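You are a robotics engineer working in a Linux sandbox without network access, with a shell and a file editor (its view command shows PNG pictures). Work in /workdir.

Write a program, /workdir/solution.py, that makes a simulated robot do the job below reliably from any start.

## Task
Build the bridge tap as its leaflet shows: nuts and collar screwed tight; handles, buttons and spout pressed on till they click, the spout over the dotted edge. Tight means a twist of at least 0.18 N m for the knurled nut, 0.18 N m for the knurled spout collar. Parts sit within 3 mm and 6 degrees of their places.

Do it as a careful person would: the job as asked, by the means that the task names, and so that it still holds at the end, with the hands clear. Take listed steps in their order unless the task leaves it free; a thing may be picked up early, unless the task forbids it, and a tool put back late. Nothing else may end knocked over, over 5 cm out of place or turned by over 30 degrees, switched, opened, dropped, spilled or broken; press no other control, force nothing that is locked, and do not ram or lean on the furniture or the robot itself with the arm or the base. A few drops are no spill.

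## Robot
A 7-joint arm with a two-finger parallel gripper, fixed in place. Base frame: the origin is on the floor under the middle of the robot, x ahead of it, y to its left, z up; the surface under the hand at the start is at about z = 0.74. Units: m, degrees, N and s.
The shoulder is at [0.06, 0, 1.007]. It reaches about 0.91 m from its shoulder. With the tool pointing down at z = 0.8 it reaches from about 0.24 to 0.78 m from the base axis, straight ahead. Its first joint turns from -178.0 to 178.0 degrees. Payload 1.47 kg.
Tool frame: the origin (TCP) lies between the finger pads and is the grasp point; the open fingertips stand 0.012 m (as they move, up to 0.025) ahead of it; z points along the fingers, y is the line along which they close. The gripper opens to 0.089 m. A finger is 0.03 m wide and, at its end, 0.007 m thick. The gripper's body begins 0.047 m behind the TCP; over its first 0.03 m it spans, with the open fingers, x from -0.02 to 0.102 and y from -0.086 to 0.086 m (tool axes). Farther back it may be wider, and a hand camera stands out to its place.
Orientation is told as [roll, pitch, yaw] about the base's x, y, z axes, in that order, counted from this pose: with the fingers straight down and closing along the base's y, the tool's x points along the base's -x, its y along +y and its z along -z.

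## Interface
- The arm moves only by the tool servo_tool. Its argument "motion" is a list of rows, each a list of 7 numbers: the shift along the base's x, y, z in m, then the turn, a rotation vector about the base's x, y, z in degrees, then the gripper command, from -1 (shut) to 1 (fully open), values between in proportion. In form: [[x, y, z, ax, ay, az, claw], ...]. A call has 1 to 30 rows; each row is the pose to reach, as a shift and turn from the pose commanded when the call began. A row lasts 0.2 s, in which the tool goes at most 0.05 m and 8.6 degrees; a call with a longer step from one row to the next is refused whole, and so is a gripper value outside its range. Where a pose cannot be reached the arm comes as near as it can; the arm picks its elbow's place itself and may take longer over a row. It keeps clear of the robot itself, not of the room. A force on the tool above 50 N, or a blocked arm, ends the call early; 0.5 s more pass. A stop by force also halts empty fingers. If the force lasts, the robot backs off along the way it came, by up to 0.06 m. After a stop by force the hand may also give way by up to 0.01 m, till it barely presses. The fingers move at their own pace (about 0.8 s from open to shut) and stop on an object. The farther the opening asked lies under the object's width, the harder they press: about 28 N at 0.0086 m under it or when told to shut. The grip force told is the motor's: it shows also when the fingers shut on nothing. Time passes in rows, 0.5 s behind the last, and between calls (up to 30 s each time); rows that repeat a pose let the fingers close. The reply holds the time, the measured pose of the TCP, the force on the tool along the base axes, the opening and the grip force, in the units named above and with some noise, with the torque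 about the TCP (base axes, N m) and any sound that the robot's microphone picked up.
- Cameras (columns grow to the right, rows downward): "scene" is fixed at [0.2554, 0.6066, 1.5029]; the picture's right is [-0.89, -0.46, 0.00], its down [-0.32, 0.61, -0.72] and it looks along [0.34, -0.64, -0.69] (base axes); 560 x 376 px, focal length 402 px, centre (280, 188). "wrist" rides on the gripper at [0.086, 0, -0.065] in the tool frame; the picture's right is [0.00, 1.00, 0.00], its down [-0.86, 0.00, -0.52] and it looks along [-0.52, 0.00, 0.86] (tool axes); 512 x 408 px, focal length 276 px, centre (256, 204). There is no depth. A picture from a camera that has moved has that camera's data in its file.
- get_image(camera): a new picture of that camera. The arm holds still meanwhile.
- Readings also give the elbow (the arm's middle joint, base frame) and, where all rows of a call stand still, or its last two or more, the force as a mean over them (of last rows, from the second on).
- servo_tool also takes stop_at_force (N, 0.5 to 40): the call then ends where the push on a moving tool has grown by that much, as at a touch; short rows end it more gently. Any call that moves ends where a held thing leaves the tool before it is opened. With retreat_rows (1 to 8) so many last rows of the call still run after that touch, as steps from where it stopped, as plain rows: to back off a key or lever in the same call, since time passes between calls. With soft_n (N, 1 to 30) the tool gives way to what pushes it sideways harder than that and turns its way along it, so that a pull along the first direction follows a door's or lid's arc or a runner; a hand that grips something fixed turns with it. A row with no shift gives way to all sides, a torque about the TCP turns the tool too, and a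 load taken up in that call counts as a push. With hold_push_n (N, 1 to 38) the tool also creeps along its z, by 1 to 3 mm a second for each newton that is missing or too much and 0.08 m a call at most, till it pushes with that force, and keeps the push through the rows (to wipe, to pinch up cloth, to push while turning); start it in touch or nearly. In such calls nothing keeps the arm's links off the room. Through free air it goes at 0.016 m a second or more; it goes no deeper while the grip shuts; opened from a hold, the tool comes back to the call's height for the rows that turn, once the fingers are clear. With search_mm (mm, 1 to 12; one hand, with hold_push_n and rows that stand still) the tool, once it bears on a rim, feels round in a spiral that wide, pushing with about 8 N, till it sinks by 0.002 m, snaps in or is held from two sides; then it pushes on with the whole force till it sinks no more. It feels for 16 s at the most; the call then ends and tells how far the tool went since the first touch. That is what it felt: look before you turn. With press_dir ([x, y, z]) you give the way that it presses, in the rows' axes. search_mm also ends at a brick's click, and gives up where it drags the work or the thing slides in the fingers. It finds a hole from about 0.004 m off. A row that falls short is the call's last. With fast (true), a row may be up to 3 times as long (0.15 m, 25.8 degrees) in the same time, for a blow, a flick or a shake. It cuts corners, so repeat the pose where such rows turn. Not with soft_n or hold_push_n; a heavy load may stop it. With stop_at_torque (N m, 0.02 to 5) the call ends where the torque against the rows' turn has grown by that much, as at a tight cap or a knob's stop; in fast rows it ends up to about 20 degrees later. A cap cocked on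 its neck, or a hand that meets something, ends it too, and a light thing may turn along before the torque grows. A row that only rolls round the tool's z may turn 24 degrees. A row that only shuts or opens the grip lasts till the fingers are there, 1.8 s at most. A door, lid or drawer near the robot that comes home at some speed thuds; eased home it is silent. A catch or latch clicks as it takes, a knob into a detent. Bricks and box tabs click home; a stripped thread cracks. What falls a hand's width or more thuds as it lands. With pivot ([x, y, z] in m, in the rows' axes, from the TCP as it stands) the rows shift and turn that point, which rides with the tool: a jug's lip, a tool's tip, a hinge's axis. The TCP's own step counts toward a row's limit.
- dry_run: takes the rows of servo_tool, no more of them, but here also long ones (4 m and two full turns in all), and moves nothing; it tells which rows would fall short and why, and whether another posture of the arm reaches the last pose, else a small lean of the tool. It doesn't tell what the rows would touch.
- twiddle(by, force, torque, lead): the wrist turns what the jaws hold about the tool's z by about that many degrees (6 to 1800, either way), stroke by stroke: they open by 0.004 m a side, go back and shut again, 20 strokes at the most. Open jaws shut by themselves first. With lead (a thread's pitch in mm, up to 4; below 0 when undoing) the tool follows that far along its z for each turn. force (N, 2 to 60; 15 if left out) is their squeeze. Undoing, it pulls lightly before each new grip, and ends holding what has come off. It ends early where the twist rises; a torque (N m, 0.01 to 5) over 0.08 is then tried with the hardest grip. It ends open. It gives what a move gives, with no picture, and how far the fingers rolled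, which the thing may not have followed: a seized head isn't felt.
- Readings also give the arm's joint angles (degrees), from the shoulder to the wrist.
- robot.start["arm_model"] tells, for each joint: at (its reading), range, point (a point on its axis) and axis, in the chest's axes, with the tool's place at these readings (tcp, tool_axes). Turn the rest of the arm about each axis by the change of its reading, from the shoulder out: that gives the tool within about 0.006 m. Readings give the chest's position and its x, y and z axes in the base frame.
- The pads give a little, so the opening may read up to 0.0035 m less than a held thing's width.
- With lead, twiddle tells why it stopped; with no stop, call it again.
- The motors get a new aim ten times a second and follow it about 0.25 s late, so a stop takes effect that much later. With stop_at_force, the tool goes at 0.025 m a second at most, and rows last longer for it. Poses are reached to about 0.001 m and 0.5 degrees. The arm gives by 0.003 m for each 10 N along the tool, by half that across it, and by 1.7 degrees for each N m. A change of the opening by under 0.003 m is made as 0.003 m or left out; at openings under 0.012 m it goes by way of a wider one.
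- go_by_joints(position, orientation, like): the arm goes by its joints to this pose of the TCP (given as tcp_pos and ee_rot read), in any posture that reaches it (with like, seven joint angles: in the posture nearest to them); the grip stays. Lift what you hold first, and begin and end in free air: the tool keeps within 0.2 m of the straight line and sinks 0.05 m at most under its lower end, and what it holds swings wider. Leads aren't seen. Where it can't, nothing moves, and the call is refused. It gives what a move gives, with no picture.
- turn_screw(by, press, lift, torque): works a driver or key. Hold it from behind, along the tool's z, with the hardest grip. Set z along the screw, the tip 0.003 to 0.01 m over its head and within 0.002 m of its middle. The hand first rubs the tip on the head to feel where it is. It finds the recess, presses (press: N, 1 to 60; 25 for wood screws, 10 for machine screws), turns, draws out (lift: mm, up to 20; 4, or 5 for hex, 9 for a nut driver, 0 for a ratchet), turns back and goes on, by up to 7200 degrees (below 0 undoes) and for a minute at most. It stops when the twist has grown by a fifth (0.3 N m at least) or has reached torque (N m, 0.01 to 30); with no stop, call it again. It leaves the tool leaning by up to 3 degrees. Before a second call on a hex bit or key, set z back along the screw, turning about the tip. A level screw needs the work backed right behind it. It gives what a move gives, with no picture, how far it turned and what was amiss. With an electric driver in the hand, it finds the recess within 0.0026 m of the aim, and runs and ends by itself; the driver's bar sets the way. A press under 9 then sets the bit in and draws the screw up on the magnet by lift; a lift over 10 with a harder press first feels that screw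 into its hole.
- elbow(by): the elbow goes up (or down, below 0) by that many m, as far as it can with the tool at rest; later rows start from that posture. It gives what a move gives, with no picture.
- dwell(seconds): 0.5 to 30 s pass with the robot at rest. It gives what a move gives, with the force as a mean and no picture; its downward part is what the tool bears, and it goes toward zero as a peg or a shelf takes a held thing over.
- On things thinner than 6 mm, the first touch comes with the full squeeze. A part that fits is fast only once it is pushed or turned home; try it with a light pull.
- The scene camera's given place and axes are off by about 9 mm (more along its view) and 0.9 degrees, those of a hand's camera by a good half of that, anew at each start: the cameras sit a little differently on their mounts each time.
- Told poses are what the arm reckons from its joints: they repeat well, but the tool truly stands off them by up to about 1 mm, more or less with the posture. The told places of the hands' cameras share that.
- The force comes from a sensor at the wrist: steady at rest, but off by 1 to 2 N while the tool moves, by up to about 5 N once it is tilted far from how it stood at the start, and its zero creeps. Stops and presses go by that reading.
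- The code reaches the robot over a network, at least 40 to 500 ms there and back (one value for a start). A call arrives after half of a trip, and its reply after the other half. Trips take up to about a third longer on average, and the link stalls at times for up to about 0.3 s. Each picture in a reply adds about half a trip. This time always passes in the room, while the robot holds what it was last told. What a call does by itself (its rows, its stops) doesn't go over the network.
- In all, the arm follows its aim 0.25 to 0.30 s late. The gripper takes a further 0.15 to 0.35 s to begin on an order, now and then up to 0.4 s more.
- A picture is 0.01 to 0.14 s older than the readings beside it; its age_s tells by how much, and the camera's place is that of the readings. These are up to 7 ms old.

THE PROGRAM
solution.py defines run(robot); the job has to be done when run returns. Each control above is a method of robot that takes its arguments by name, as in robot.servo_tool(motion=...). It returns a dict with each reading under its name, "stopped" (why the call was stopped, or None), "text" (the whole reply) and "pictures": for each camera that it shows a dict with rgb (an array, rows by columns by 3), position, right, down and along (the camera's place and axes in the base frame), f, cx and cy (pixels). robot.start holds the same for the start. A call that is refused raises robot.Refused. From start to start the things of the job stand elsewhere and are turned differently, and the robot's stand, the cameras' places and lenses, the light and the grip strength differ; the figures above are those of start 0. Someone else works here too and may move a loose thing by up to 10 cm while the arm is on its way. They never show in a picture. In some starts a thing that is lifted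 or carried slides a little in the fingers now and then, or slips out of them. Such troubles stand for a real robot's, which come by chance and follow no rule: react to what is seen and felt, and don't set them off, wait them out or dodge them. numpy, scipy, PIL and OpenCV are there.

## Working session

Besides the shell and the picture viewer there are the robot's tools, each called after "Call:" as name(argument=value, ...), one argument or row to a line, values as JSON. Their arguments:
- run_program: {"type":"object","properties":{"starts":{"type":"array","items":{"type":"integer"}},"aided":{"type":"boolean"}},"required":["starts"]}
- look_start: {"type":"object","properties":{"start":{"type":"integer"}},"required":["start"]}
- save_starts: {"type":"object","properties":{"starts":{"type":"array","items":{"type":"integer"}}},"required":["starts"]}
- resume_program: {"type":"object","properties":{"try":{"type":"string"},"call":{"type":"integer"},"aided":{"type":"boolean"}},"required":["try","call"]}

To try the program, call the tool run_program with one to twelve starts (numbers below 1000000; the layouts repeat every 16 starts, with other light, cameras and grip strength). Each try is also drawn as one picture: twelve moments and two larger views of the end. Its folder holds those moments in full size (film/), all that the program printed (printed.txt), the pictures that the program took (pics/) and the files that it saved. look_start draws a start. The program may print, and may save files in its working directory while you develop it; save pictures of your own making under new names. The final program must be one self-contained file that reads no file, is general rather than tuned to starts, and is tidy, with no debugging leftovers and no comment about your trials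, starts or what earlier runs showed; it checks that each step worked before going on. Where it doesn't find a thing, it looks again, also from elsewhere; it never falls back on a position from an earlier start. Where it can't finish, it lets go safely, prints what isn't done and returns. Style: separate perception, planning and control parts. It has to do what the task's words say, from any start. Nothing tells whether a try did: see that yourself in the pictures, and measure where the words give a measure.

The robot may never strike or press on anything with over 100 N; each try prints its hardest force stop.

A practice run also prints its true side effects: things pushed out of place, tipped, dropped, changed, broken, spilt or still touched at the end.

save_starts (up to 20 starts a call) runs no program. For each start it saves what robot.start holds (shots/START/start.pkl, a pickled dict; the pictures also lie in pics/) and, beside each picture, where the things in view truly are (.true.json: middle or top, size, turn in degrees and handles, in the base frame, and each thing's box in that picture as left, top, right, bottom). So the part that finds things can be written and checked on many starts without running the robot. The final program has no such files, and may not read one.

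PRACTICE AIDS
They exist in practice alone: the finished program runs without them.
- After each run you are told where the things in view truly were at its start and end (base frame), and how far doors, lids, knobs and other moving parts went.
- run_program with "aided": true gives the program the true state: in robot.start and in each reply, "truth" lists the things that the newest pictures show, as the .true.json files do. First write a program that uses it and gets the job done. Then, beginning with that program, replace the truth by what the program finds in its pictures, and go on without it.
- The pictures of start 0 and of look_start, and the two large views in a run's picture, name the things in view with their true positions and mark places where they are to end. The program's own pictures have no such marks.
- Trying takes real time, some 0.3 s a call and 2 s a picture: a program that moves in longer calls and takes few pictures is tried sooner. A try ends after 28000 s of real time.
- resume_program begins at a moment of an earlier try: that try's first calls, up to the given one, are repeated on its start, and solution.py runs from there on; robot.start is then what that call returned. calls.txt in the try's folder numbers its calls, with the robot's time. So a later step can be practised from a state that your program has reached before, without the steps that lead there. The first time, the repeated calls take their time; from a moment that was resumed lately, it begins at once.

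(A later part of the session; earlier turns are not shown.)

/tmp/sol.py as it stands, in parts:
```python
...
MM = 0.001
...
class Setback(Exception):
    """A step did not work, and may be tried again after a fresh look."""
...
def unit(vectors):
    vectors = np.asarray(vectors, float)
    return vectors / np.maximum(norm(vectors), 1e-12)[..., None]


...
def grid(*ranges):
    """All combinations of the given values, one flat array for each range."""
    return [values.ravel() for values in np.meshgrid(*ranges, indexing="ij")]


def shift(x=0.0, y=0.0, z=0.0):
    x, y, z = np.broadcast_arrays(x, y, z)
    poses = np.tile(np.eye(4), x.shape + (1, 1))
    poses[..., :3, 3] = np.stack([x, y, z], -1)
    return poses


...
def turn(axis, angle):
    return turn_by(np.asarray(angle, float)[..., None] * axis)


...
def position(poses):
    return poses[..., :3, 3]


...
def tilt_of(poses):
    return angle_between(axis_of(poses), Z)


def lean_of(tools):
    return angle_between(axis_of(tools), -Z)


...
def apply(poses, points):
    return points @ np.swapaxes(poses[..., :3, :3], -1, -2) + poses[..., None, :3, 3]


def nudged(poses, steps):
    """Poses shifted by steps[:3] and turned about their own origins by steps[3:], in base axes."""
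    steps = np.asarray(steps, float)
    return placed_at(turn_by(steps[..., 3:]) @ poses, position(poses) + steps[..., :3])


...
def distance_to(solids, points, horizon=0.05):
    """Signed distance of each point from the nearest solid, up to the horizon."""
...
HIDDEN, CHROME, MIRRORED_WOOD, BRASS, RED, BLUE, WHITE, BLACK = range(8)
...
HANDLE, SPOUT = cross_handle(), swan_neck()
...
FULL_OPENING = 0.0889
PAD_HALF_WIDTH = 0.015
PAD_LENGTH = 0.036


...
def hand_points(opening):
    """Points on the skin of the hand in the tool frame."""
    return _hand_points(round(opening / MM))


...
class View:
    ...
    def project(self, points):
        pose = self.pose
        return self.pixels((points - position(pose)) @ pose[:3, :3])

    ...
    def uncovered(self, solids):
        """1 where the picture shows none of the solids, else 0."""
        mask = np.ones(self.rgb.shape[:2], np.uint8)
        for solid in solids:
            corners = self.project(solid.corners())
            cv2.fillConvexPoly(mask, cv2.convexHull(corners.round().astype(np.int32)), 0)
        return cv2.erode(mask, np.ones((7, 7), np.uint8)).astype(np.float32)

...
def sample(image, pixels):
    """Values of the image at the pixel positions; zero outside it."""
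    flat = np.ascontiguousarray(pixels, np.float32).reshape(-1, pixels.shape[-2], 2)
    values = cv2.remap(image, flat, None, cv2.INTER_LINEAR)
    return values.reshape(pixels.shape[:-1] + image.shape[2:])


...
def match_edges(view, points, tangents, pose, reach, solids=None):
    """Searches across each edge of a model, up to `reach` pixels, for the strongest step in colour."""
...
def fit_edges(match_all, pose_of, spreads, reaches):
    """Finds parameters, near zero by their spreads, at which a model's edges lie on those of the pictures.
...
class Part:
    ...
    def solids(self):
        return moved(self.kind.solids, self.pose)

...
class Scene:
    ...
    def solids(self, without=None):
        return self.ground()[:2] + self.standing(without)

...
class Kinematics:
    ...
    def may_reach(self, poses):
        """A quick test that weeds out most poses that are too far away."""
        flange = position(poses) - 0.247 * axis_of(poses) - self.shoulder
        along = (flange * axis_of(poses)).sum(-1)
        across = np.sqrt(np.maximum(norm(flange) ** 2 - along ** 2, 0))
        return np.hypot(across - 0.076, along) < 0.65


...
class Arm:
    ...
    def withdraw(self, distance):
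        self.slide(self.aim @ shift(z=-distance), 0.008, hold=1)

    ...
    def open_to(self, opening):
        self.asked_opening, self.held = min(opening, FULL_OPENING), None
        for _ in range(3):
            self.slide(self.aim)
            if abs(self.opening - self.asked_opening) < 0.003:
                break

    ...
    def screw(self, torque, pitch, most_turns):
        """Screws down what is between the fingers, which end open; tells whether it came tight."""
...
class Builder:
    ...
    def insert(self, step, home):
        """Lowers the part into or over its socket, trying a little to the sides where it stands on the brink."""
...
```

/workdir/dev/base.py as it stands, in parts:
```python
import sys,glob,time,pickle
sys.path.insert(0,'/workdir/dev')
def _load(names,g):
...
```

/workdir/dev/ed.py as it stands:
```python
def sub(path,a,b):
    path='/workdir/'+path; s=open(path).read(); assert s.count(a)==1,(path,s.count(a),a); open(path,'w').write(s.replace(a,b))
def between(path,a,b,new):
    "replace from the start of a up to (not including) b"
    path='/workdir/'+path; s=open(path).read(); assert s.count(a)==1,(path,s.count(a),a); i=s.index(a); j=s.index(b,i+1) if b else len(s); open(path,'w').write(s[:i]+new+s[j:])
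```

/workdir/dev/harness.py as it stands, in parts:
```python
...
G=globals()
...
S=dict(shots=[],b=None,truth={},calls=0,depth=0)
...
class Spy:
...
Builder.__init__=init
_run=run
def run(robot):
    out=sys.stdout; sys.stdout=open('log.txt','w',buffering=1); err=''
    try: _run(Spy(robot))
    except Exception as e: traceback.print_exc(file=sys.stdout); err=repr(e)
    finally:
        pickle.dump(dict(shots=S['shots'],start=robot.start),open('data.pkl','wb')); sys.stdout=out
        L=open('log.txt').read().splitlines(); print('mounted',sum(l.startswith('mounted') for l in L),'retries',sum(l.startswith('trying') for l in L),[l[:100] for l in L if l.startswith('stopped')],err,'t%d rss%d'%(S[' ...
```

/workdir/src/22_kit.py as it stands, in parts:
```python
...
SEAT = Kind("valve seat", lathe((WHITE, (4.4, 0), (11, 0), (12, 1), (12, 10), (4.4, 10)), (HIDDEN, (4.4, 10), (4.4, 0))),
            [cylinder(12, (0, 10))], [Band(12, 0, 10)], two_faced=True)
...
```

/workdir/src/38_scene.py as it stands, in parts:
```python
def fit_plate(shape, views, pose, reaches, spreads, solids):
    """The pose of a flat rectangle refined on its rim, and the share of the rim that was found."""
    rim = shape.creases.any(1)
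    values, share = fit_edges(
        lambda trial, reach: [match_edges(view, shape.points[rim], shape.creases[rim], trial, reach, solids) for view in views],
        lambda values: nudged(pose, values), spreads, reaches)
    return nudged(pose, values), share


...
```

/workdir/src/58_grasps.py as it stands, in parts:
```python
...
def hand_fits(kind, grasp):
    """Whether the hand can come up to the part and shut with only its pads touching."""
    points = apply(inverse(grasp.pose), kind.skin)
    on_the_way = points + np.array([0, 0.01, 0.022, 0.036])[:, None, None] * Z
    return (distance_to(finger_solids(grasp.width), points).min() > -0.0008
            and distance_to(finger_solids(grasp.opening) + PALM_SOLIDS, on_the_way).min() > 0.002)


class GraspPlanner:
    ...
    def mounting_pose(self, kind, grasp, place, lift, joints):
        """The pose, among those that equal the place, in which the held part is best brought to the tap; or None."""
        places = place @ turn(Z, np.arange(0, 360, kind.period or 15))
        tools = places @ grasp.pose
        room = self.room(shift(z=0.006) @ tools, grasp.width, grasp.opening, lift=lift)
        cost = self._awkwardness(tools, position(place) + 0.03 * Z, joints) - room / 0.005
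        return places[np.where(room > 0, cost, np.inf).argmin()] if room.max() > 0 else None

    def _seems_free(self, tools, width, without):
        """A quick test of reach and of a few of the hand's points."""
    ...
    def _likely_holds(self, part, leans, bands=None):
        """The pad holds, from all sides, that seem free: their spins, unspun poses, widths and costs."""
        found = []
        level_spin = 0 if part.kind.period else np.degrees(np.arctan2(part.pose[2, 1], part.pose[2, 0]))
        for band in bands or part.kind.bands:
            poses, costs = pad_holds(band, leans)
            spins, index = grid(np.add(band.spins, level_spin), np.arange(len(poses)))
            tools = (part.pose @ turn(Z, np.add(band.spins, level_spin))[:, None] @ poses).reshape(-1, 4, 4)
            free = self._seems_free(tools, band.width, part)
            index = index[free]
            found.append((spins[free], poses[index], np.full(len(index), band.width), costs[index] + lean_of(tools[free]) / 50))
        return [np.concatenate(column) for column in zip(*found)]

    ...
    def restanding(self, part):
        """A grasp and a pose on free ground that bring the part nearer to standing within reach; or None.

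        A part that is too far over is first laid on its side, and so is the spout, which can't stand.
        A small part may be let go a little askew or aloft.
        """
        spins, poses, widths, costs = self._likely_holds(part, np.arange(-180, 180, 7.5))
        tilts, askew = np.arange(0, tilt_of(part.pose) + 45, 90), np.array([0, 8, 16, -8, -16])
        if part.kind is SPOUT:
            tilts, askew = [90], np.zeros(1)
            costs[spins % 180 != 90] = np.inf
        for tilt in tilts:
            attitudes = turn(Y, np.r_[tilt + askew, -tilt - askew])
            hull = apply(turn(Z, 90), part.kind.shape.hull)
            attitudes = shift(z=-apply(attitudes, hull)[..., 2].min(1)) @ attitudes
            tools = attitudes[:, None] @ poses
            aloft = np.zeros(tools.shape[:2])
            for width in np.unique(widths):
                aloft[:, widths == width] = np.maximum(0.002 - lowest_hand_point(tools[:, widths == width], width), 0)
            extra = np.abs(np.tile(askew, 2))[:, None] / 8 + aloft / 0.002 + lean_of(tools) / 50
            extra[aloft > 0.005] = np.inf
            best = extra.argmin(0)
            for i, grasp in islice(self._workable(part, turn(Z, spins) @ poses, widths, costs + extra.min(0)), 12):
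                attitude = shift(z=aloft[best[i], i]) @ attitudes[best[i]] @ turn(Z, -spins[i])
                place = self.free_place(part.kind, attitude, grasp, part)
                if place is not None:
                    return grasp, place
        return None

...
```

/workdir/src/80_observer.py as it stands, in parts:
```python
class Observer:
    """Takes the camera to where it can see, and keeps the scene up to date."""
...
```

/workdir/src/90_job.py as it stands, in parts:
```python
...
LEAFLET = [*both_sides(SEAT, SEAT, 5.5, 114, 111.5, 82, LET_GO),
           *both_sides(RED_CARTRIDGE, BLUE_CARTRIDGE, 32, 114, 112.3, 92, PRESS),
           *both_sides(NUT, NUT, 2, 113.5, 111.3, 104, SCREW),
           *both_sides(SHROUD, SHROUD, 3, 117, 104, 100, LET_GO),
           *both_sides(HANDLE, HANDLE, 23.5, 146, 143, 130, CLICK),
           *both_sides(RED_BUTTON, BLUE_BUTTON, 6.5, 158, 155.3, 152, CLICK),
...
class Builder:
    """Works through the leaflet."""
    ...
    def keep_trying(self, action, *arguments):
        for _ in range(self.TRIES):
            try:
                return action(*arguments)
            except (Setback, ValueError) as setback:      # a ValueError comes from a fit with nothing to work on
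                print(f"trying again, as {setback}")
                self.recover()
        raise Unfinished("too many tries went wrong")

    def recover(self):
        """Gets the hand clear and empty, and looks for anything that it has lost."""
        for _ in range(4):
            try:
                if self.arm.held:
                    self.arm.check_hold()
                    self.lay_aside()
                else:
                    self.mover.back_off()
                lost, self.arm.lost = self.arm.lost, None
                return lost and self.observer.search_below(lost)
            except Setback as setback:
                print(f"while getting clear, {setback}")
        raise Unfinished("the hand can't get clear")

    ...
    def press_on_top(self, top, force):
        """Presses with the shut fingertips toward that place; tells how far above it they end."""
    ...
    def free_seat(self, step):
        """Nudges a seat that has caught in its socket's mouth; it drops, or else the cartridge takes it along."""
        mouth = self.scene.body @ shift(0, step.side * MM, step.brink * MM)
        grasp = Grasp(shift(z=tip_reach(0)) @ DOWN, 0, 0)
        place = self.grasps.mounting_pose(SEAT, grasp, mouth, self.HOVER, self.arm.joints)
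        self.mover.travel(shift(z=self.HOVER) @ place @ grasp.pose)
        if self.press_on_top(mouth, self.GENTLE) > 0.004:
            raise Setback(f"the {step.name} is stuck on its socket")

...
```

```bash
cd /workdir; python3 - <<'E'
import sys; sys.path.insert(0,'/workdir/dev')
from ed import *
between('src/58_grasps.py','            spins, index = grid(np.add(band.spins, level_spin), np.arange(len(poses)))','        return [np.concatenate(column)','''            for spin in np.add(band.spins, level_spin):
                tools = part.pose @ turn(Z, spin) @ poses
                free = self._seems_free(tools, band.width, part)
                found.append((np.full(free.sum(), spin), poses[free], np.full(free.sum(), band.width),
                              costs[free] + lean_of(tools[free]) / 50))
''')
sub('src/58_grasps.py','''        spins, poses, widths, costs = self._likely_holds(part, np.arange(-180, 180, 7.5))
        tilts, askew = np.arange(0, tilt_of(part.pose) + 45, 90), np.array([0, 8, 16, -8, -16])
        if part.kind is SPOUT:
            tilts, askew = [90], np.zeros(1)
            costs[spins % 180 != 90] = np.inf
''','''        bands, tilts, askew = None, np.arange(0, tilt_of(part.pose) + 45, 90), np.array([0, 8, 16, -8, -16])
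        if part.kind is SPOUT:
            bands, tilts, askew = [replace(SPOUT.bands[0], spins=(90, 270))], [90], np.zeros(1)
        spins, poses, widths, costs = self._likely_holds(part, np.arange(-180, 180, 7.5), bands)
''')
sub('src/25_hand.py','PAD_HALF_WIDTH = 0.015\nPAD_LENGTH = 0.036\n','')
E
OMP_NUM_THREADS=1 python3 dev/t_mem.py; cat dev/build.py; python3 dev/build.py /tmp/sol.py
```

```text
import 110
replay 282
fixtures peak 21 MB 0.8s rss 282
map_parts peak 366 MB 42.6s rss 446
restanding blue cartridge peak 30 MB 0.8s rss 455
restanding cross handle peak 45 MB 1.6s rss 465
restanding spout peak 28 MB 0.5s rss 465
slanted peak 264 MB 2.9s rss 469
spout peak 223 MB 6.9s rss 433
viewpoint peak 7 MB 0.1s rss 433
"concatenate src -> given path (default /workdir/solution.py), and look for undefined names / long lines"
import glob,sys,ast,builtins,re
s=''.join(open(f).read() for f in sorted(glob.glob('/workdir/src/*.py')))
s=re.sub(r'\n+(?=(?:@dataclass|@lru_cache|class |def |# =====.*\n# [A-Z]))','\n\n\n',s)
s=re.sub(r'(\n(?:@dataclass|@lru_cache).*|\n# =====.*\n# [A-Z].*\n# =====.*XXX)\n\n\n',r'\1\n',s)
open(sys.argv[1] if len(sys.argv)>1 else '/workdir/solution.py','w').write(s)
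t=ast.parse(s); defined=set(dir(builtins)); attrs=set(); used=[]; 
for n in ast.walk(t):
    if isinstance(n,(ast.FunctionDef,ast.ClassDef)): defined.add(n.name)
    elif isinstance(n,ast.arg): defined.add(n.arg)
    elif isinstance(n,ast.alias): defined.add((n.asname or n.name))
    elif isinstance(n,ast.ExceptHandler) and n.name: defined.add(n.name)
    elif isinstance(n,ast.Name) and isinstance(n.ctx,ast.Store): defined.add(n.id)
    elif isinstance(n,ast.Name): used.append(n.id)
    elif isinstance(n,ast.Attribute): (defined.add(n.attr) if isinstance(n.ctx,ast.Store) else attrs.add(n.attr))
print('undefined',set(used)-defined)
print('unused',[n for n in defined-set(dir(builtins))-set(used)-attrs if not n.startswith('__')])
print('foreign attrs on own objects',{a for a in re.findall(r'self\.(?:arm|scene|paths|mover|observer|grasps|kinematics)?\.?(\w+)',s) if a not in defined})
print(len(s.splitlines()),'lines; long:',sum(len(l)>120 for l in s.splitlines()))
undefined set()
unused ['_', 'run']
foreign attrs on own objects set()
2439 lines; long: 17
```

```bash
cd /workdir; awk 'length>120 {print FILENAME":"FNR": "$0}' src/*.py; python3 -c "import pycodestyle" ; python3 -c "import pyflakes"; grep -n -B3 -A6 "^# =====" /tmp/sol.py | sed -n 1,200p | grep -v "^--" | cut -c1-60 | awk 'NR>14 && NR<60'
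```

```text
src/20_shapes.py:53:         edges = np.flatnonzero(visible & (self.finishes != HIDDEN) & np.where(is_crease, facing > -0.05, np.abs(facing) < 0.06))
src/20_shapes.py:119:     along, around = grid(np.arange(0, np.pi, spacing / (bend_radius + radius)), np.arange(0, 2 * np.pi, spacing / radius))
src/22_kit.py:56:     arm = lathe((CHROME, (4, 10.5), (3.4, 21.3), (5.5, 21.3), (5.5, 23.6), (4.7, 25.2), (3.2, 26.3), (1.6, 26.8), (0, 27)))
src/22_kit.py:84: SEAT = Kind("valve seat", lathe((WHITE, (4.4, 0), (11, 0), (12, 1), (12, 10), (4.4, 10)), (HIDDEN, (4.4, 10), (4.4, 0))),
src/22_kit.py:93:               lathe((CHROME, (20, 0), (22, 0), (22, 13), (21.7, 16.5), (20.5, 20), (18.2, 23), (15, 25.2), (11, 26.5), (7.3, 27)),
src/22_kit.py:125:     return (np.concatenate([(np.array(circle[:3]) + circle[3] * radial) * MM for circle in circles] + [slab.points[rim]]),
src/30_view.py:112:         redness, blueness, brightness = np.moveaxis((levels - cv2.medianBlur(levels, window).astype(np.float32)) / [200, 200, 70], -1, 0)
src/38_scene.py:6:         lambda trial, reach: [match_edges(view, shape.points[rim], shape.creases[rim], trial, reach, solids) for view in views],
src/38_scene.py:21:         score += sample(paper, view.project(apply(feet, inside))).sum(1) - sample(paper, view.project(apply(feet, outside))).sum(1)
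src/38_scene.py:29:         values, weights = np.moveaxis(sample(np.dstack([image, view.free * view.uncovered(solids)]), view.project(cells)), -1, 0)
src/38_scene.py:143:         rays = np.array([spot + np.arange(-0.02, 0.06, 0.004)[:, None] * unit(position(view.pose) - spot) for view in views])
src/58_grasps.py:15:     return poses, 5 / depth + (across / 12) ** 2 + np.abs(height - heights.mean()) / (band.high - band.low) + 2 / band.radius
src/58_grasps.py:103:                 free[free] = distance_to(self.scene.solids(without), apply(tools[free], points), 0.005).min(1) > self.margin - 0.0008
src/58_grasps.py:126:                 some = [i for i in batch[widths[batch] == width] if hand_fits(part.kind, Grasp(poses[i], width, width + gap))]
src/58_grasps.py:141:         costs[~(self.paths.kinematics.may_reach(lifted @ poses) & self._seems_free(place @ poses, widths.max(), part))] = np.inf
src/80_observer.py:21:             points = self.arm.points() if self.arm.held else np.concatenate([self.arm.points(), hand_points(FULL_OPENING)])
src/90_job.py:285:             is_fast = abs(self.press_on_top(self.scene.body @ step.place @ shift(z=step.kind.height), self.HARD)) < 0.0018
210-
211:# ======================================================
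212-# Models
213:# ======================================================
214-
215-# Surface finishes. HIDDEN shows nothing of use; chrome 
216-HIDDEN, CHROME, MIRRORED_WOOD, BRASS, RED, BLUE, WHITE, 
217-
218-
219-@dataclass
532-    return (np.linspace(ends[:, 0], ends[:, 1], 6).resha
533-
534-
535:# ======================================================
536-# Perception
537:# ======================================================
538-
539-
540-def recent_property(method):
541-    """A property that is kept for the last few objects 
542-    return property(lru_cache(maxsize=10)(method))
543-
1181-            part.pose, _ = fit_part(kind, views, uprigh
1182-
1183-
1184:# =====================================================
1185-# Planning
1186:# =====================================================
1187-
1188-
1189-class Kinematics:
1190-    """The arm's geometry as the robot tells it. Postur
1191-
1192-    ELBOW_UP = np.array([0.0, 35, 0, 80, 0, 65, 0])
1628-        return None
1629-
1630-
1631:# =====================================================
1632-# Control
1633:# =====================================================
1634-
1635-
1636-class Arm:
1637-    """The robot's controls in terms of poses. `aim` fo
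1638-Traceback (most recent call last):
  File "<string>", line 1, in <module>
    import pycodestyle
ModuleNotFoundError: No module named 'pycodestyle'
Traceback (most recent call last):
  File "<string>", line 1, in <module>
    import pyflakes
ModuleNotFoundError: No module named 'pyflakes'
```

```bash
cd /workdir; python3 - <<'E'
import sys; sys.path.insert(0,'/workdir/dev')
from ed import *
sub('src/20_shapes.py','''        edges = np.flatnonzero(visible & (self.finishes != HIDDEN) & np.where(is_crease, facing > -0.05, np.abs(facing) < 0.06))
''','''        is_edge = np.where(is_crease, facing > -0.05, np.abs(facing) < 0.06)
        edges = np.flatnonzero(visible & is_edge & (self.finishes != HIDDEN))
''')
sub('src/20_shapes.py','''(bend_radius + radius)), np.arange(0, 2 * np.pi''','''(bend_radius + radius)),
                         np.arange(0, 2 * np.pi''')
sub('src/22_kit.py','''(5.5, 23.6), (4.7, 25.2), (3.2''','''(5.5, 23.6), (4.7, 25.2),
                 (3.2''')
sub('src/22_kit.py','''(12, 10), (4.4, 10)), (HIDDEN, (4.4, 10), (4.4, 0))),''','''(12, 10), (4.4, 10)),
                                (HIDDEN, (4.4, 10), (4.4, 0))),''')
sub('src/22_kit.py','''(20.5, 20), (18.2, 23), (15, 25.2), (11''','''(20.5, 20), (18.2, 23),
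                     (15, 25.2), (11''')
sub('src/22_kit.py','''    return (np.concatenate([(np.array(circle[:3]) + circle[3] * radial) * MM for circle in circles] + [slab.points[rim]]),
''','''    rings = [(np.array(middle) + radius * radial) * MM for *middle, radius in circles]
    return (np.concatenate(rings + [slab.points[rim]]),
''')
sub('src/30_view.py','''        redness, blueness, brightness = np.moveaxis((levels - cv2.medianBlur(levels, window).astype(np.float32)) / [200, 200, 70], -1, 0)
''','''        ground = cv2.medianBlur(levels, window).astype(np.float32)
        redness, blueness, brightness = np.moveaxis((levels - ground) / [200, 200, 70], -1, 0)
''')
sub('src/38_scene.py','''    values, share = fit_edges(
        lambda trial, reach: [match_edges(view, shape.points[rim], shape.creases[rim], trial, reach, solids) for view in views],
        lambda values: nudged(pose, values), spreads, reaches)
''','''
    def rim_matches(trial, reach):
        return [match_edges(view, shape.points[rim], shape.creases[rim], trial, reach, solids) for view in views]

    values, share = fit_edges(rim_matches, lambda values: nudged(pose, values), spreads, reaches)
''')
sub('src/38_scene.py','''        score += sample(paper, view.project(apply(feet, inside))).sum(1) - sample(paper, view.project(apply(feet, outside))).sum(1)
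''','''        for sign, points in ((1, inside), (-1, outside)):
            score += sign * sample(paper, view.project(apply(feet, points))).sum(1)
''')
sub('src/38_scene.py','''        values, weights = np.moveaxis(sample(np.dstack([image, view.free * view.uncovered(solids)]), view.project(cells)), -1, 0)
''','''        layers = np.dstack([image, view.free * view.uncovered(solids)])
        values, weights = np.moveaxis(sample(layers, view.project(cells)), -1, 0)
''')
sub('src/38_scene.py','''        rays = np.array([spot + np.arange(-0.02, 0.06, 0.004)[:, None] * unit(position(view.pose) - spot) for view in views])
''','''        distances = np.arange(-0.02, 0.06, 0.004)[:, None]
        rays = np.array([spot + distances * unit(position(view.pose) - spot) for view in views])
''')
sub('src/58_grasps.py','''    return poses, 5 / depth + (across / 12) ** 2 + np.abs(height - heights.mean()) / (band.high - band.low) + 2 / band.radius
''','''    off_middle = np.abs(height - heights.mean()) / (band.high - band.low)
    return poses, 5 / depth + (across / 12) ** 2 + off_middle + 2 / band.radius
''')
sub('src/58_grasps.py','''                free[free] = distance_to(self.scene.solids(without), apply(tools[free], points), 0.005).min(1) > self.margin - 0.0008
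''','''                gaps = distance_to(self.scene.solids(without), apply(tools[free], points), 0.005)
                free[free] = gaps.min(1) > self.margin - 0.0008
''')
sub('src/58_grasps.py','''                some = [i for i in batch[widths[batch] == width] if hand_fits(''','''                some = [i for i in batch[widths[batch] == width]
                        if hand_fits(''')
sub('src/58_grasps.py','''        costs[~(self.paths.kinematics.may_reach(lifted @ poses) & self._seems_free(place @ poses, widths.max(), part))] = np.inf
''','''        costs[~self.paths.kinematics.may_reach(lifted @ poses)] = np.inf
        costs[~self._seems_free(place @ poses, widths.max(), part)] = np.inf
''')
sub('src/80_observer.py','''            points = self.arm.points() if self.arm.held else np.concatenate([self.arm.points(), hand_points(FULL_OPENING)])
''','''            points = self.arm.points()
            if not self.arm.held:
                points = np.concatenate([points, hand_points(FULL_OPENING)])
''')
sub('src/90_job.py','''            is_fast = abs(self.press_on_top(self.scene.body @ step.place @ shift(z=step.kind.height), self.HARD)) < 0.0018
''','''            top = self.scene.body @ step.place @ shift(z=step.kind.height)
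            is_fast = abs(self.press_on_top(top, self.HARD)) < 0.0018
''')
sub('src/90_job.py','''        place = self.grasps.mounting_pose(SEAT, grasp, mouth, self.HOVER, self.arm.joints)
''','''        place = self.grasps.mounting_pose(SEAT, grasp, mouth, self.HOVER, self.arm.joints)
        if place is None:
            raise Setback(f"the hand has no room to nudge the {step.name}")
''')
sub('src/90_job.py','''            except Setback as setback:
                print(f"while getting clear''','''            except (Setback, ValueError) as setback:
                print(f"while getting clear''')
s=open('dev/harness.py').read()
s=s.replace("_run=run\n",'''import random
def inject(start):
    R=random.Random(str(start['pictures']['scene']['position'])); todo={'weak':{14,R.choice([2,3,8,9,10,12])},'slip':{R.choice([0,3,5,7,9,11,12,13])}|({14} if R.random()<.5 else set()),'screw':{R.choice([4,5,13])}}
    print('INJECT',todo); idx=lambda:len(LEAFLET)-len(S['b'].to_do)
    def due(k):
        if idx() in todo[k]: todo[k].remove(idx()); print('   INJECTED',k); return True
    f1=Builder.fasten
    def fasten(self,step,home):
        if due('weak'): self.arm.open_to(self.arm.grasp.opening); self.arm.withdraw(.05); raise Setback('INJECTED not home')
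        if due('screw'): self.arm.screw(self.TIGHT,self.THREAD_PITCH,1); self.arm.withdraw(.05); raise Setback('INJECTED not tight')
        return f1(self,step,home)
    Builder.fasten=fasten
    f2=Observer.locate_held
    def locate_held(self,view):
        f2(self,view)
        if due('slip'): raise Setback('INJECTED slip')
    Observer.locate_held=locate_held
_run=run
''')
s=s.replace("    try: _run(Spy(robot))","    if G.get('INJECT'): inject(robot.start)\n    try: _run(Spy(robot))")
open('dev/harness.py','w').write(s)
open('solution.py','w').write("VERBOSE=('press','drag')\nINJECT=True\nexec(compile(open('/workdir/dev/harness.py').read(),'/workdir/dev/harness.py','exec'))\n")
E
python3 dev/build.py /tmp/sol.py; python3 -c "exec(open('/workdir/solution.py').read())"; OMP_NUM_THREADS=1 python3 dev/t_mem.py | tail -7; cp -r src /tmp/src_bak025
```

```text
undefined set()
unused ['_', 'run']
foreign attrs on own objects set()
2460 lines; long: 0
map_parts peak 366 MB 44.2s rss 448
restanding blue cartridge peak 30 MB 0.8s rss 457
restanding cross handle peak 45 MB 1.8s rss 467
restanding spout peak 28 MB 0.6s rss 467
slanted peak 268 MB 3.1s rss 475
spout peak 223 MB 8.1s rss 452
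viewpoint peak 7 MB 0.1s rss 452
```

Call:
run_program(
  starts=[96,98,99,100,101,103,106,111],
  aided=true,
)

```text
start 96: the program ran to its end; ended at 2403 s after 1339 calls; force stops 0; side effects: none; picture: runs/025_start96/film.png
truly, at the start (base frame, m): valve seat middle [0.549, 0.146, 0.757], turned -179.0 degrees; red tap cartridge middle [0.799, -0.166, 0.758], turned 110.0 degrees; valve shroud middle [0.545, 0.048, 0.765], turned 19.0 degrees; valve seat middle [0.727, -0.039, 0.757], turned -33.0 degrees; blue tap cartridge middle [0.589, 0.36, 0.752], turned 178.0 degrees; valve shroud middle [0.554, -0.292, 0.765], turned 172.0 degrees; spout bush middle [0.76, 0.092, 0.758], turned -122.0 degrees; knurled nut middle [0.674, 0.127, 0.758], turned 166.0 degrees; cross handle middle [0.645, 0.215, 0.766], turned -90.0 degrees; red index button middle [0.66, -0.416, 0.76], turned 18.0 degrees; knurled nut middle [0.535, -0.375, 0.758], turned -111.0 degrees; cross handle middle [0.669, -0.318, 0.766], turned 162.0 degrees; blue index button middle [0.563, 0.274, 0.76], turned -131.0 degrees; knurled spout collar middle [0.598, 0.135, 0.762], turned -175.0 degrees; swan neck spout middle [0.728, -0.315, 0.863], turned 0.0 degrees
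truly, at the end (base frame, m): valve shroud middle [0.64, 0.039, 0.865], turned 101.0 degrees; valve shroud middle [0.64, -0.14, 0.865], turned -166.0 degrees; cross handle middle [0.64, 0.04, 0.896], turned -90.0 degrees; red index button middle [0.64, 0.04, 0.912], turned 64.0 degrees; cross handle middle [0.64, -0.14, 0.896], turned 0.0 degrees; blue index button middle [0.64, -0.14, 0.912], turned -104.0 degrees; knurled spout collar middle [0.64, -0.05, 0.876], turned 160.0 degrees; swan neck spout middle [0.585, -0.05, 0.955], turned -90.0 degrees; tap body middle [0.64, -0.05, 0.814], turned -90.0 degrees; tap kit board middle [0.64, -0.05, 0.808], turned -90.0 degrees; tap leaflet middle [0.915, -0.025, 0.873], turned -91.0 degrees
mounted 15 retries 5 []  t2402 rss639

start 98: the program ran to its end; ended at 4590 s after 2236 calls; force stops 5, the hardest at 136 N; side effects: wt body tipped; wt body was pushed out of place; picture: runs/025_start98/film.png
truly, at the start (base frame, m): valve seat middle [0.597, 0.212, 0.757], turned -136.0 degrees; red tap cartridge middle [0.579, -0.286, 0.779], turned 89.0 degrees; valve shroud middle [0.624, 0.13, 0.765], turned -162.0 degrees; valve seat middle [0.597, -0.222, 0.757], turned 11.0 degrees; blue tap cartridge middle [0.519, 0.242, 0.779], turned -178.0 degrees; valve shroud middle [0.734, -0.059, 0.765], turned -180.0 degrees; spout bush middle [0.788, 0.125, 0.746], turned -120.0 degrees; knurled nut middle [0.566, 0.305, 0.758], turned -5.0 degrees; cross handle middle [0.646, 0.279, 0.766], turned 145.0 degrees; red index button middle [0.524, -0.34, 0.76], turned -29.0 degrees; knurled nut middle [0.533, -0.032, 0.758], turned 142.0 degrees; cross handle middle [0.645, -0.315, 0.766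], turned -90.0 degrees; blue index button middle [0.518, 0.107, 0.76], turned -29.0 degrees; knurled spout collar middle [0.528, 0.177, 0.762], turned 130.0 degrees; swan neck spout middle [0.728, -0.315, 0.863], turned 0.0 degrees; tap body middle [0.64, -0.05, 0.814], turned -90.0 degrees
truly, at the end (base frame, m): red tap cartridge middle [0.711, -0.445, 0.774], turned -67.0 degrees; valve shroud middle [0.736, -0.495, 0.754], turned -131.0 degrees; valve shroud middle [0.616, -0.293, 0.787], turned -93.0 degrees; cross handle middle [0.619, -0.461, 0.766], turned -62.0 degrees; knurled nut middle [0.718, -0.44, 0.777], turned -49.0 degrees; cross handle middle [0.593, -0.306, 0.78], turned 123.0 degrees; blue index button middle [0.58, -0.314, 0.775], turned 133.0 degrees; knurled spout collar middle [0.658, -0.372, 0.779], turned -62.0 degrees; swan neck spout middle [0.594, -0.496, 0.763], turned -174.0 degrees; tap body middle [0.708, -0.341, 0.798], turned 123.0 degrees; tap kit board middle [0.596, -0.218, 0.808], turned -94.0 degrees; blue t-shirt middle [0.918, -0.523, 0.784], its own corners (two of the hem, then the upper outer ends) [[1.012, -0.515, 0.743], [0.907, -0.542, 0.742], [0.999, -0.394, 0.752], [0.987, -0.583, 0.741]], the middle of its top edge [0.808, -0.491, 0.744], 12% lying open; tap leaflet middle [0.96, 0.028, 0.873], turned -91.0 degrees
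mounted 14 retries 12 ['stopped, as too many tries went wrong; not done: spout (middle)']  t4590 rss934

start 99: the program ran to its end; ended at 3986 s after 2001 calls; force stops 0; side effects: none; picture: runs/025_start99/film.png
truly, at the start (base frame, m): valve seat middle [0.575, 0.159, 0.757], turned 147.0 degrees; red tap cartridge middle [0.735, -0.084, 0.779], turned 119.0 degrees; valve shroud middle [0.525, -0.138, 0.765], turned -104.0 degrees; valve seat middle [0.687, -0.345, 0.757], turned -177.0 degrees; blue tap cartridge middle [0.47, 0.127, 0.752], turned 90.0 degrees; valve shroud middle [0.564, -0.229, 0.765], turned 149.0 degrees; spout bush middle [0.785, 0.208, 0.746], turned 34.0 degrees; knurled nut middle [0.507, 0.249, 0.755], turned -79.0 degrees; cross handle middle [0.651, 0.183, 0.766], turned -15.0 degrees; red index button middle [0.593, -0.417, 0.76], turned 92.0 degrees; knurled nut middle [0.509, -0.398, 0.756], turned -51.0 degrees; cross handle middle [0.585, -0.308, 0.766], turned 76.0 degrees; blue index button middle [0.66, 0.285, 0.76], turned -90.0 degrees; knurled spout collar middle [0.576, 0.345, 0.757], turned -4.0 degrees; swan neck spout middle [0.728, -0.315, 0.863], turned 0.0 degrees; tap body middle [0.64, -0.05, 0.814], turned -90.0 degrees
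truly, at the end (base frame, m): valve shroud middle [0.643, 0.059, 0.865], turned -87.0 degrees; valve shroud middle [0.648, -0.122, 0.865], turned -156.0 degrees; cross handle middle [0.647, -0.122, 0.896], turned 2.0 degrees; red index button middle [0.642, 0.058, 0.912], turned 147.0 degrees; cross handle middle [0.642, 0.058, 0.896], turned 92.0 degrees; blue index button middle [0.647, -0.122, 0.912], turned -123.0 degrees; knurled spout collar middle [0.645, -0.032, 0.876], turned -46.0 degrees; swan neck spout middle [0.674, -0.078, 0.955], turned 32.0 degrees; tap leaflet middle [0.916, -0.131, 0.873], turned -96.0 degrees; tap body middle [0.645, -0.032, 0.814], turned -88.0 degrees; tap kit board middle [0.646, -0.037, 0.808], turned -92.0 degrees
mounted 14 retries 13 ['stopped, as too many tries went wrong; not done: spout (middle)']  t3986 rss824

start 100: the program ran to its end; ended at 2977 s after 1482 calls; force stops 2, the hardest at 80 N; side effects: wt body tipped; wt body was pushed out of place; picture: runs/025_start100/film.png
truly, at the start (base frame, m): valve seat middle [0.656, 0.022, 0.757], turned 91.0 degrees; red tap cartridge middle [0.754, -0.218, 0.779], turned 99.0 degrees; valve shroud middle [0.522, -0.097, 0.765], turned -89.0 degrees; valve seat middle [0.571, -0.415, 0.757], turned -34.0 degrees; blue tap cartridge middle [0.609, 0.062, 0.779], turned -90.0 degrees; valve shroud middle [0.63, -0.316, 0.765], turned 85.0 degrees; spout bush middle [0.714, 0.063, 0.758], turned 115.0 degrees; knurled nut middle [0.528, 0.174, 0.758], turned 105.0 degrees; cross handle middle [0.536, 0.024, 0.766], turned -19.0 degrees; red index button middle [0.527, -0.266, 0.76], turned -59.0 degrees; knurled nut middle [0.54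, -0.516, 0.758], turned -67.0 degrees; cross handle middle [0.782, -0.291, 0.757], turned 53.0 degrees; blue index button middle [0.611, 0.259, 0.748], turned 87.0 degrees; knurled spout collar middle [0.725, 0.125, 0.762], turned -90.0 degrees; swan neck spout middle [0.728, -0.415, 0.863], turned 0.0 degrees
truly, at the end (base frame, m): valve shroud middle [0.691, -0.165, 0.789], turned 139.0 degrees; valve shroud middle [0.552, -0.051, 0.792], turned -92.0 degrees; cross handle middle [0.709, -0.143, 0.784], turned 47.0 degrees; red index button middle [0.719, -0.131, 0.78], turned 118.0 degrees; cross handle middle [0.57, -0.028, 0.783], turned -27.0 degrees; blue index button middle [0.608, 0.018, 0.763], turned 125.0 degrees; knurled spout collar middle [0.627, -0.1, 0.788], turned 147.0 degrees; swan neck spout middle [0.561, 0.024, 0.763], turned 168.0 degrees; tap body middle [0.588, -0.147, 0.803], turned 140.0 degrees; tap kit board middle [0.643, -0.157, 0.808], turned -90.0 degrees; tap leaflet middle [0.934, -0.199, 0.873], turned -89.0 degrees
mounted 14 retries 11 ['stopped, as too many tries went wrong; not done: spout (middle)']  t2977 rss647

start 101: the program ran to its end; ended at 2686 s after 1352 calls; force stops 0; side effects: none; picture: runs/025_start101/film.png
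truly, at the start (base frame, m): valve seat middle [0.555, -0.039, 0.757], turned -94.0 degrees; red tap cartridge middle [0.555, -0.426, 0.779], turned -120.0 degrees; valve shroud middle [0.503, -0.101, 0.762], turned -40.0 degrees; valve seat middle [0.556, -0.208, 0.757], turned -179.0 degrees; blue tap cartridge middle [0.644, -0.059, 0.779], turned -111.0 degrees; valve shroud middle [0.763, -0.399, 0.765], turned 11.0 degrees; spout bush middle [0.736, -0.109, 0.758], turned 46.0 degrees; knurled nut middle [0.587, 0.101, 0.758], turned -128.0 degrees; cross handle middle [0.645, 0.015, 0.766], turned -90.0 degrees; red index button middle [0.524, -0.353, 0.76], turned 89.0 degrees; knurled nut middle [0.52, -0.571, 0.758], turned 167.0 degrees; cross handle middle [0.665, -0.491, 0.766], turned 115.0 degrees; blue index button middle [0.66, 0.085, 0.76], turned -90.0 degrees; knurled spout collar middle [0.725, 0.025, 0.762], turned -90.0 degrees; swan neck spout middle [0.728, -0.515, 0.863], turned 0.0 degrees; tap body middle [0.64, -0.25, 0.814], turned -90.0 degrees
truly, at the end (base frame, m): valve shroud middle [0.64, -0.16, 0.865], turned -66.0 degrees; valve shroud middle [0.64, -0.339, 0.865], turned 15.0 degrees; cross handle middle [0.64, -0.16, 0.896], turned -90.0 degrees; red index button middle [0.64, -0.16, 0.912], turned 100.0 degrees; cross handle middle [0.639, -0.34, 0.896], turned 7.0 degrees; blue index button middle [0.639, -0.34, 0.912], turned -128.0 degrees; knurled spout collar middle [0.64, -0.25, 0.876], turned -63.0 degrees; swan neck spout middle [0.631, -0.195, 0.955], turned -171.0 degrees; tap body middle [0.64, -0.25, 0.814], turned -90.0 degrees; tap leaflet middle [0.928, -0.309, 0.873], turned -92.0 degrees; tap kit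 board middle [0.64, -0.25, 0.808], turned -90.0 degrees
mounted 14 retries 11 ['stopped, as too many tries went wrong; not done: spout (middle)']  t2685 rss592

start 103: the program ran to its end; ended at 2782 s after 1479 calls; force stops 5, the hardest at 68 N; side effects: wt body was pushed out of place; picture: runs/025_start103/film.png
truly, at the start (base frame, m): valve seat middle [0.476, -0.268, 0.757], turned 83.0 degrees; red tap cartridge middle [0.273, -0.605, 0.779], turned 24.0 degrees; valve shroud middle [0.537, -0.346, 0.765], turned -72.0 degrees; valve seat middle [0.34, -0.63, 0.757], turned -39.0 degrees; blue tap cartridge middle [0.655, -0.132, 0.752], turned 136.0 degrees; valve shroud middle [0.559, -0.521, 0.765], turned -34.0 degrees; spout bush middle [0.575, -0.452, 0.758], turned -110.0 degrees; knurled nut middle [0.584, -0.209, 0.758], turned 135.0 degrees; cross handle middle [0.608, -0.304, 0.766], turned -135.0 degrees; red index button middle [0.232, -0.447, 0.748], turned -166.0 degrees; knurled nut middle [0.13, -0.732, 0.756], turned 109.0 degrees; cross handle middle [0.233, -0.679, 0.766], turned -135.0 degrees; blue index button middle [0.525, -0.138, 0.748], turned -11.0 degrees; knurled spout collar middle [0.672, -0.354, 0.762], turned -135.0 degrees; swan neck spout middle [0.292, -0.738, 0.863], turned -45.0 degrees
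truly, at the end (base frame, m): valve shroud middle [0.365, -0.327, 0.864], turned 180.0 degrees; valve shroud middle [0.264, -0.179, 0.855], turned -2.0 degrees; cross handle middle [0.364, -0.327, 0.895], turned 126.0 degrees; red index button middle [0.364, -0.327, 0.911], turned 147.0 degrees; cross handle middle [0.264, -0.178, 0.885], turned -146.0 degrees; blue index button middle [0.264, -0.177, 0.902], turned -160.0 degrees; knurled spout collar middle [0.315, -0.253, 0.871], turned 99.0 degrees; swan neck spout middle [0.353, -0.213, 0.948], turned 132.0 degrees; tap body middle [0.316, -0.256, 0.808], turned 124.0 degrees; tap kit board middle [0.418, -0.488, 0.808], turned -135.0 degrees
mounted 14 retries 12 ['stopped, as too many tries went wrong; not done: spout (middle)']  t2782 rss662

start 106: the program ran to its end; ended at 2487 s after 1315 calls; force stops 0; side effects: none; picture: runs/025_start106/film.png
truly, at the start (base frame, m): valve seat middle [0.548, -0.073, 0.757], turned 24.0 degrees; red tap cartridge middle [0.619, 0.408, 0.779], turned -13.0 degrees; valve shroud middle [0.708, 0.138, 0.765], turned -88.0 degrees; valve seat middle [0.505, 0.348, 0.757], turned 129.0 degrees; blue tap cartridge middle [0.782, 0.042, 0.752], turned 92.0 degrees; valve shroud middle [0.691, 0.387, 0.765], turned 107.0 degrees; spout bush middle [0.499, -0.025, 0.758], turned -137.0 degrees; knurled nut middle [0.742, -0.126, 0.755], turned -79.0 degrees; cross handle middle [0.654, -0.061, 0.766], turned -84.0 degrees; red index button middle [0.561, 0.519, 0.76], turned -119.0 degrees; knurled nut middle [0.719, 0.547, 0.758], turned -151.0 degrees; cross handle middle [0.605, 0.465, 0.766], turned 90.0 degrees; blue index button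 middle [0.741, -0.179, 0.748], turned -23.0 degrees; knurled spout collar middle [0.603, -0.13, 0.762], turned 120.0 degrees; swan neck spout middle [0.522, 0.465, 0.863], turned 180.0 degrees; tap leaflet middle [0.344, 0.293, 0.873], turned 87.0 degrees
truly, at the end (base frame, m): valve shroud middle [0.61, 0.11, 0.865], turned -89.0 degrees; spout bush middle [0.499, -0.025, 0.758], turned -137.0 degrees; cross handle middle [0.61, 0.11, 0.896], turned -91.0 degrees; red index button middle [0.563, 0.525, 0.76], turned -122.0 degrees; blue index button middle [0.741, -0.179, 0.748], turned -23.0 degrees; knurled spout collar middle [0.603, -0.13, 0.762], turned 120.0 degrees; swan neck spout middle [0.47, -0.209, 0.752], turned -118.0 degrees; tap kit board middle [0.61, 0.2, 0.808], turned 90.0 degrees; tap body middle [0.61, 0.2, 0.814], turned 90.0 degrees; tap leaflet middle [0.344, 0.293, 0.873], turned 87.0 degrees; blue t-shirt middle [0.332, 0.673, 0.784], its own corners (two of the hem, then the upper outer ends) [[0.238, 0.665, 0.743], [0.342, 0.692, 0.742], [0.251, 0.544, 0.752], [0.263, 0.732, 0.741]], the middle of its top edge [0.442, 0.641, 0.744], 12% lying open
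mounted 10 retries 14 ['stopped, as too many tries went wrong; not done: red button (red side), blue button (blue side), spo']  t2487 rss626

start 111: the program ran to its end; ended at 1050 s after 560 calls; force stops 0; side effects: none; picture: runs/025_start111/film.png
truly, at the start (base frame, m): valve seat middle [0.67, 0.236, 0.757], turned 114.0 degrees; red tap cartridge middle [0.789, -0.194, 0.767], turned -142.0 degrees; valve shroud middle [0.506, 0.055, 0.763], turned 23.0 degrees; valve seat middle [0.557, -0.011, 0.757], turned -108.0 degrees; blue tap cartridge middle [0.524, 0.184, 0.779], turned -95.0 degrees; valve shroud middle [0.738, 0.006, 0.765], turned 63.0 degrees; spout bush middle [0.774, 0.29, 0.752], turned -162.0 degrees; knurled nut middle [0.556, 0.397, 0.758], turned 39.0 degrees; cross handle middle [0.645, 0.315, 0.766], turned -90.0 degrees; red index button middle [0.686, -0.274, 0.76], turned 112.0 degrees; knurled nut middle [0.568, -0.316, 0.758], turned -78.0 degrees; cross handle middle [0.608, -0.244, 0.766], turned 152.0 degrees; blue index button middle [0.488, 0.295, 0.748], turned 151.0 degrees; knurled spout collar middle [0.63, 0.389, 0.762], turned -151.0 degrees; swan neck spout middle [0.728, -0.215, 0.863], turned 0.0 degrees; tap body middle [0.64, 0.05, 0.814], turned -90.0 degrees
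truly, at the end (base frame, m): red tap cartridge middle [0.789, -0.194, 0.767], turned -142.0 degrees; valve shroud middle [0.506, 0.055, 0.763], turned 22.0 degrees; blue tap cartridge middle [0.524, 0.184, 0.779], turned -95.0 degrees; valve shroud middle [0.738, 0.006, 0.765], turned 63.0 degrees; spout bush middle [0.774, 0.29, 0.752], turned -162.0 degrees; knurled nut middle [0.556, 0.397, 0.758], turned 39.0 degrees; cross handle middle [0.645, 0.315, 0.766], turned -90.0 degrees; knurled nut middle [0.568, -0.316, 0.758], turned -78.0 degrees; blue index button middle [0.488, 0.295, 0.748], turned 151.0 degrees; knurled spout collar middle [0.63, 0.389, 0.762], turned -151.0 degrees; swan neck spout middle [0.728, -0.215, 0.863], turned 0.0 degrees; tap body middle [0.64, 0.05, 0.814], turned -90.0 degrees; tap kit board middle [0.64, 0.05, 0.808], turned -90.0 degrees; tap leaflet middle [0.916, 0.117, 0.873], turned -91.0 degrees; blue t-shirt middle [0.918, -0.423, 0.784], its own corners (two of the hem, then the upper outer ends) [[1.012, -0.415, 0.743], [0.907, -0.442, 0.742], [0.999, -0.294, 0.752], [0.987, -0.483, 0.741]], the middle of its top edge [0.808, -0.391, 0.744], 12% lying open
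mounted 2 retries 9 ['stopped, as too many tries went wrong; not done: red cartridge (red side), blue cartridge (blue side']  t1050 rss546
```

```bash
cd /workdir; for s in 96 98 99 100 101 103 106 111; do echo "== $s"; grep -h "INJECT \|^trying\|^stopped\|^while" runs/025_start$s/log.txt | cut -c1-130 | uniq -c; done
```

```text
== 96
      1 INJECT {'weak': {3, 14}, 'slip': {11, 14}, 'screw': {5}}
      1 trying again, as INJECTED not home
      1 trying again, as INJECTED not tight
      2 trying again, as INJECTED slip
      1 trying again, as INJECTED not home
== 98
      1 INJECT {'weak': {2, 14}, 'slip': {14, 7}, 'screw': {13}}
      1 trying again, as INJECTED not home
      1 trying again, as INJECTED slip
      1 trying again, as the blue button has slipped in the fingers
      1 trying again, as INJECTED not tight
      1 trying again, as INJECTED slip
      1 trying again, as INJECTED not home
      1 trying again, as the arm was stopped on its way: the force on the tool passed its limit at 50 N (the readings are from after the s
      1 trying again, as a straight move fell short: stopped in row 3: the arm was blocked (hand on something outside); the commanded pose
      1 trying again, as the arm was stopped on its way: the force on the tool passed its limit at 105 N (the readings are from after the 
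      1 trying again, as the arm was stopped on its way: the force on the tool passed its limit at 62 N (the readings are from after the s
      1 trying again, as the arm was stopped on its way: the force on the tool passed its limit at 64 N (the readings are from after the s
      1 trying again, as the arm was stopped on its way: the force on the tool passed its limit at 136 N (the readings are from after the 
      1 stopped, as too many tries went wrong; not done: spout (middle)
== 99
      1 INJECT {'weak': {2, 14}, 'slip': {14, 7}, 'screw': {13}}
      1 trying again, as the arm was stopped on its way: the held thing left the tool; the commanded pose is now the measured one
      1 while getting clear, the valve seat is not in the fingers as it should be
      1 trying again, as INJECTED not home
      1 trying again, as INJECTED slip
      1 trying again, as the arm was stopped on its way: the held thing left the tool; the commanded pose is now the measured one
      1 while getting clear, the spout collar is not in the fingers as it should be
      1 trying again, as INJECTED not tight
      1 trying again, as the spout is no longer where it was
      1 trying again, as INJECTED slip
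      1 trying again, as the tap's body is not where it was
      1 trying again, as INJECTED not home
      1 trying again, as the arm was stopped on its way: the arm was blocked (hand on something outside); the commanded pose is now the me
      2 trying again, as the arm was stopped on its way: the arm was blocked; the commanded pose is now the measured one
      1 trying again, as the arm was stopped on its way: the arm was blocked (forearm on something outside); the commanded pose is now the
      1 stopped, as too many tries went wrong; not done: spout (middle)
== 100
      1 INJECT {'weak': {2, 14}, 'slip': {14, 7}, 'screw': {13}}
      1 trying again, as INJECTED not home
      1 trying again, as INJECTED slip
      1 trying again, as INJECTED not tight
      1 trying again, as INJECTED slip
      1 trying again, as the spout has slipped in the fingers
      1 trying again, as INJECTED not home
      1 trying again, as the arm was stopped on its way: the arm was blocked (forearm on something outside); the commanded pose is now the
      2 trying again, as the arm was stopped on its way: the arm was blocked; the commanded pose is now the measured one
      1 trying again, as the arm was stopped on its way: the force on the tool passed its limit at 80 N (the readings are from after the s
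      1 trying again, as the arm was stopped on its way: the force on the tool passed its limit at 70 N (the readings are from after the s
      1 stopped, as too many tries went wrong; not done: spout (middle)
== 101
      1 INJECT {'weak': {3, 14}, 'slip': {13}, 'screw': {5}}
      1 trying again, as INJECTED not home
      1 trying again, as INJECTED not tight
      1 trying again, as INJECTED slip
      1 trying again, as INJECTED not home
      2 trying again, as the arm was stopped on its way: the arm was blocked (forearm on something outside); the commanded pose is now the
      1 trying again, as the arm was stopped on its way: the arm was blocked; the commanded pose is now the measured one
      4 trying again, as the arm was stopped on its way: the arm was blocked (forearm on something outside); the commanded pose is now the
      1 stopped, as too many tries went wrong; not done: spout (middle)
== 103
      1 INJECT {'weak': {8, 14}, 'slip': {9, 14}, 'screw': {13}}
      1 trying again, as the pictures of the tap's body don't agree
      1 trying again, as INJECTED not home
      1 trying again, as INJECTED slip
      1 trying again, as INJECTED not tight
      1 trying again, as INJECTED slip
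      1 trying again, as the spout is no longer where it was
      1 trying again, as INJECTED not home
      1 trying again, as the arm was stopped on its way: the force on the tool passed its limit at 62 N (the readings are from after the s
      1 trying again, as the arm was stopped on its way: the force on the tool passed its limit at 57 N (the readings are from after the s
      1 trying again, as the arm was stopped on its way: the force on the tool passed its limit at 50 N (the readings are from after the s
      1 trying again, as the arm was stopped on its way: the force on the tool passed its limit at 58 N (the readings are from after the s
      1 trying again, as the arm was stopped on its way: the force on the tool passed its limit at 68 N (the readings are from after the s
      1 stopped, as too many tries went wrong; not done: spout (middle)
== 106
      1 INJECT {'weak': {3, 14}, 'slip': {9}, 'screw': {13}}
      1 trying again, as the valve seat is not in the fingers as it should be
      1 trying again, as a straight move fell short: stopped in row 8: the held thing left the tool; the commanded pose is now the measure
      1 while getting clear, the valve seat is not in the fingers as it should be
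      1 trying again, as INJECTED not home
      1 trying again, as the spout is no longer where it was
      1 trying again, as the arm was stopped on its way: the held thing left the tool; the commanded pose is now the measured one
      1 while getting clear, the cross handle is not in the fingers as it should be
      1 trying again, as INJECTED slip
      6 trying again, as there is no clear way for the arm
      1 trying again, as the red button is not in the fingers as it should be
      1 trying again, as a straight move fell short: stopped in row 6: the arm was blocked (forearm on something outside); the commanded p
      1 stopped, as too many tries went wrong; not done: red button (red side), blue button (blue side), spout bush (middle), spout collar
== 111
      1 INJECT {'weak': {2, 14}, 'slip': {5, 14}, 'screw': {13}}
      1 trying again, as the pictures of the tap's body don't agree
      8 trying again, as the spout is no longer where it was
      1 stopped, as too many tries went wrong; not done: red cartridge (red side), blue cartridge (blue side), knurled nut (red side), knu
```

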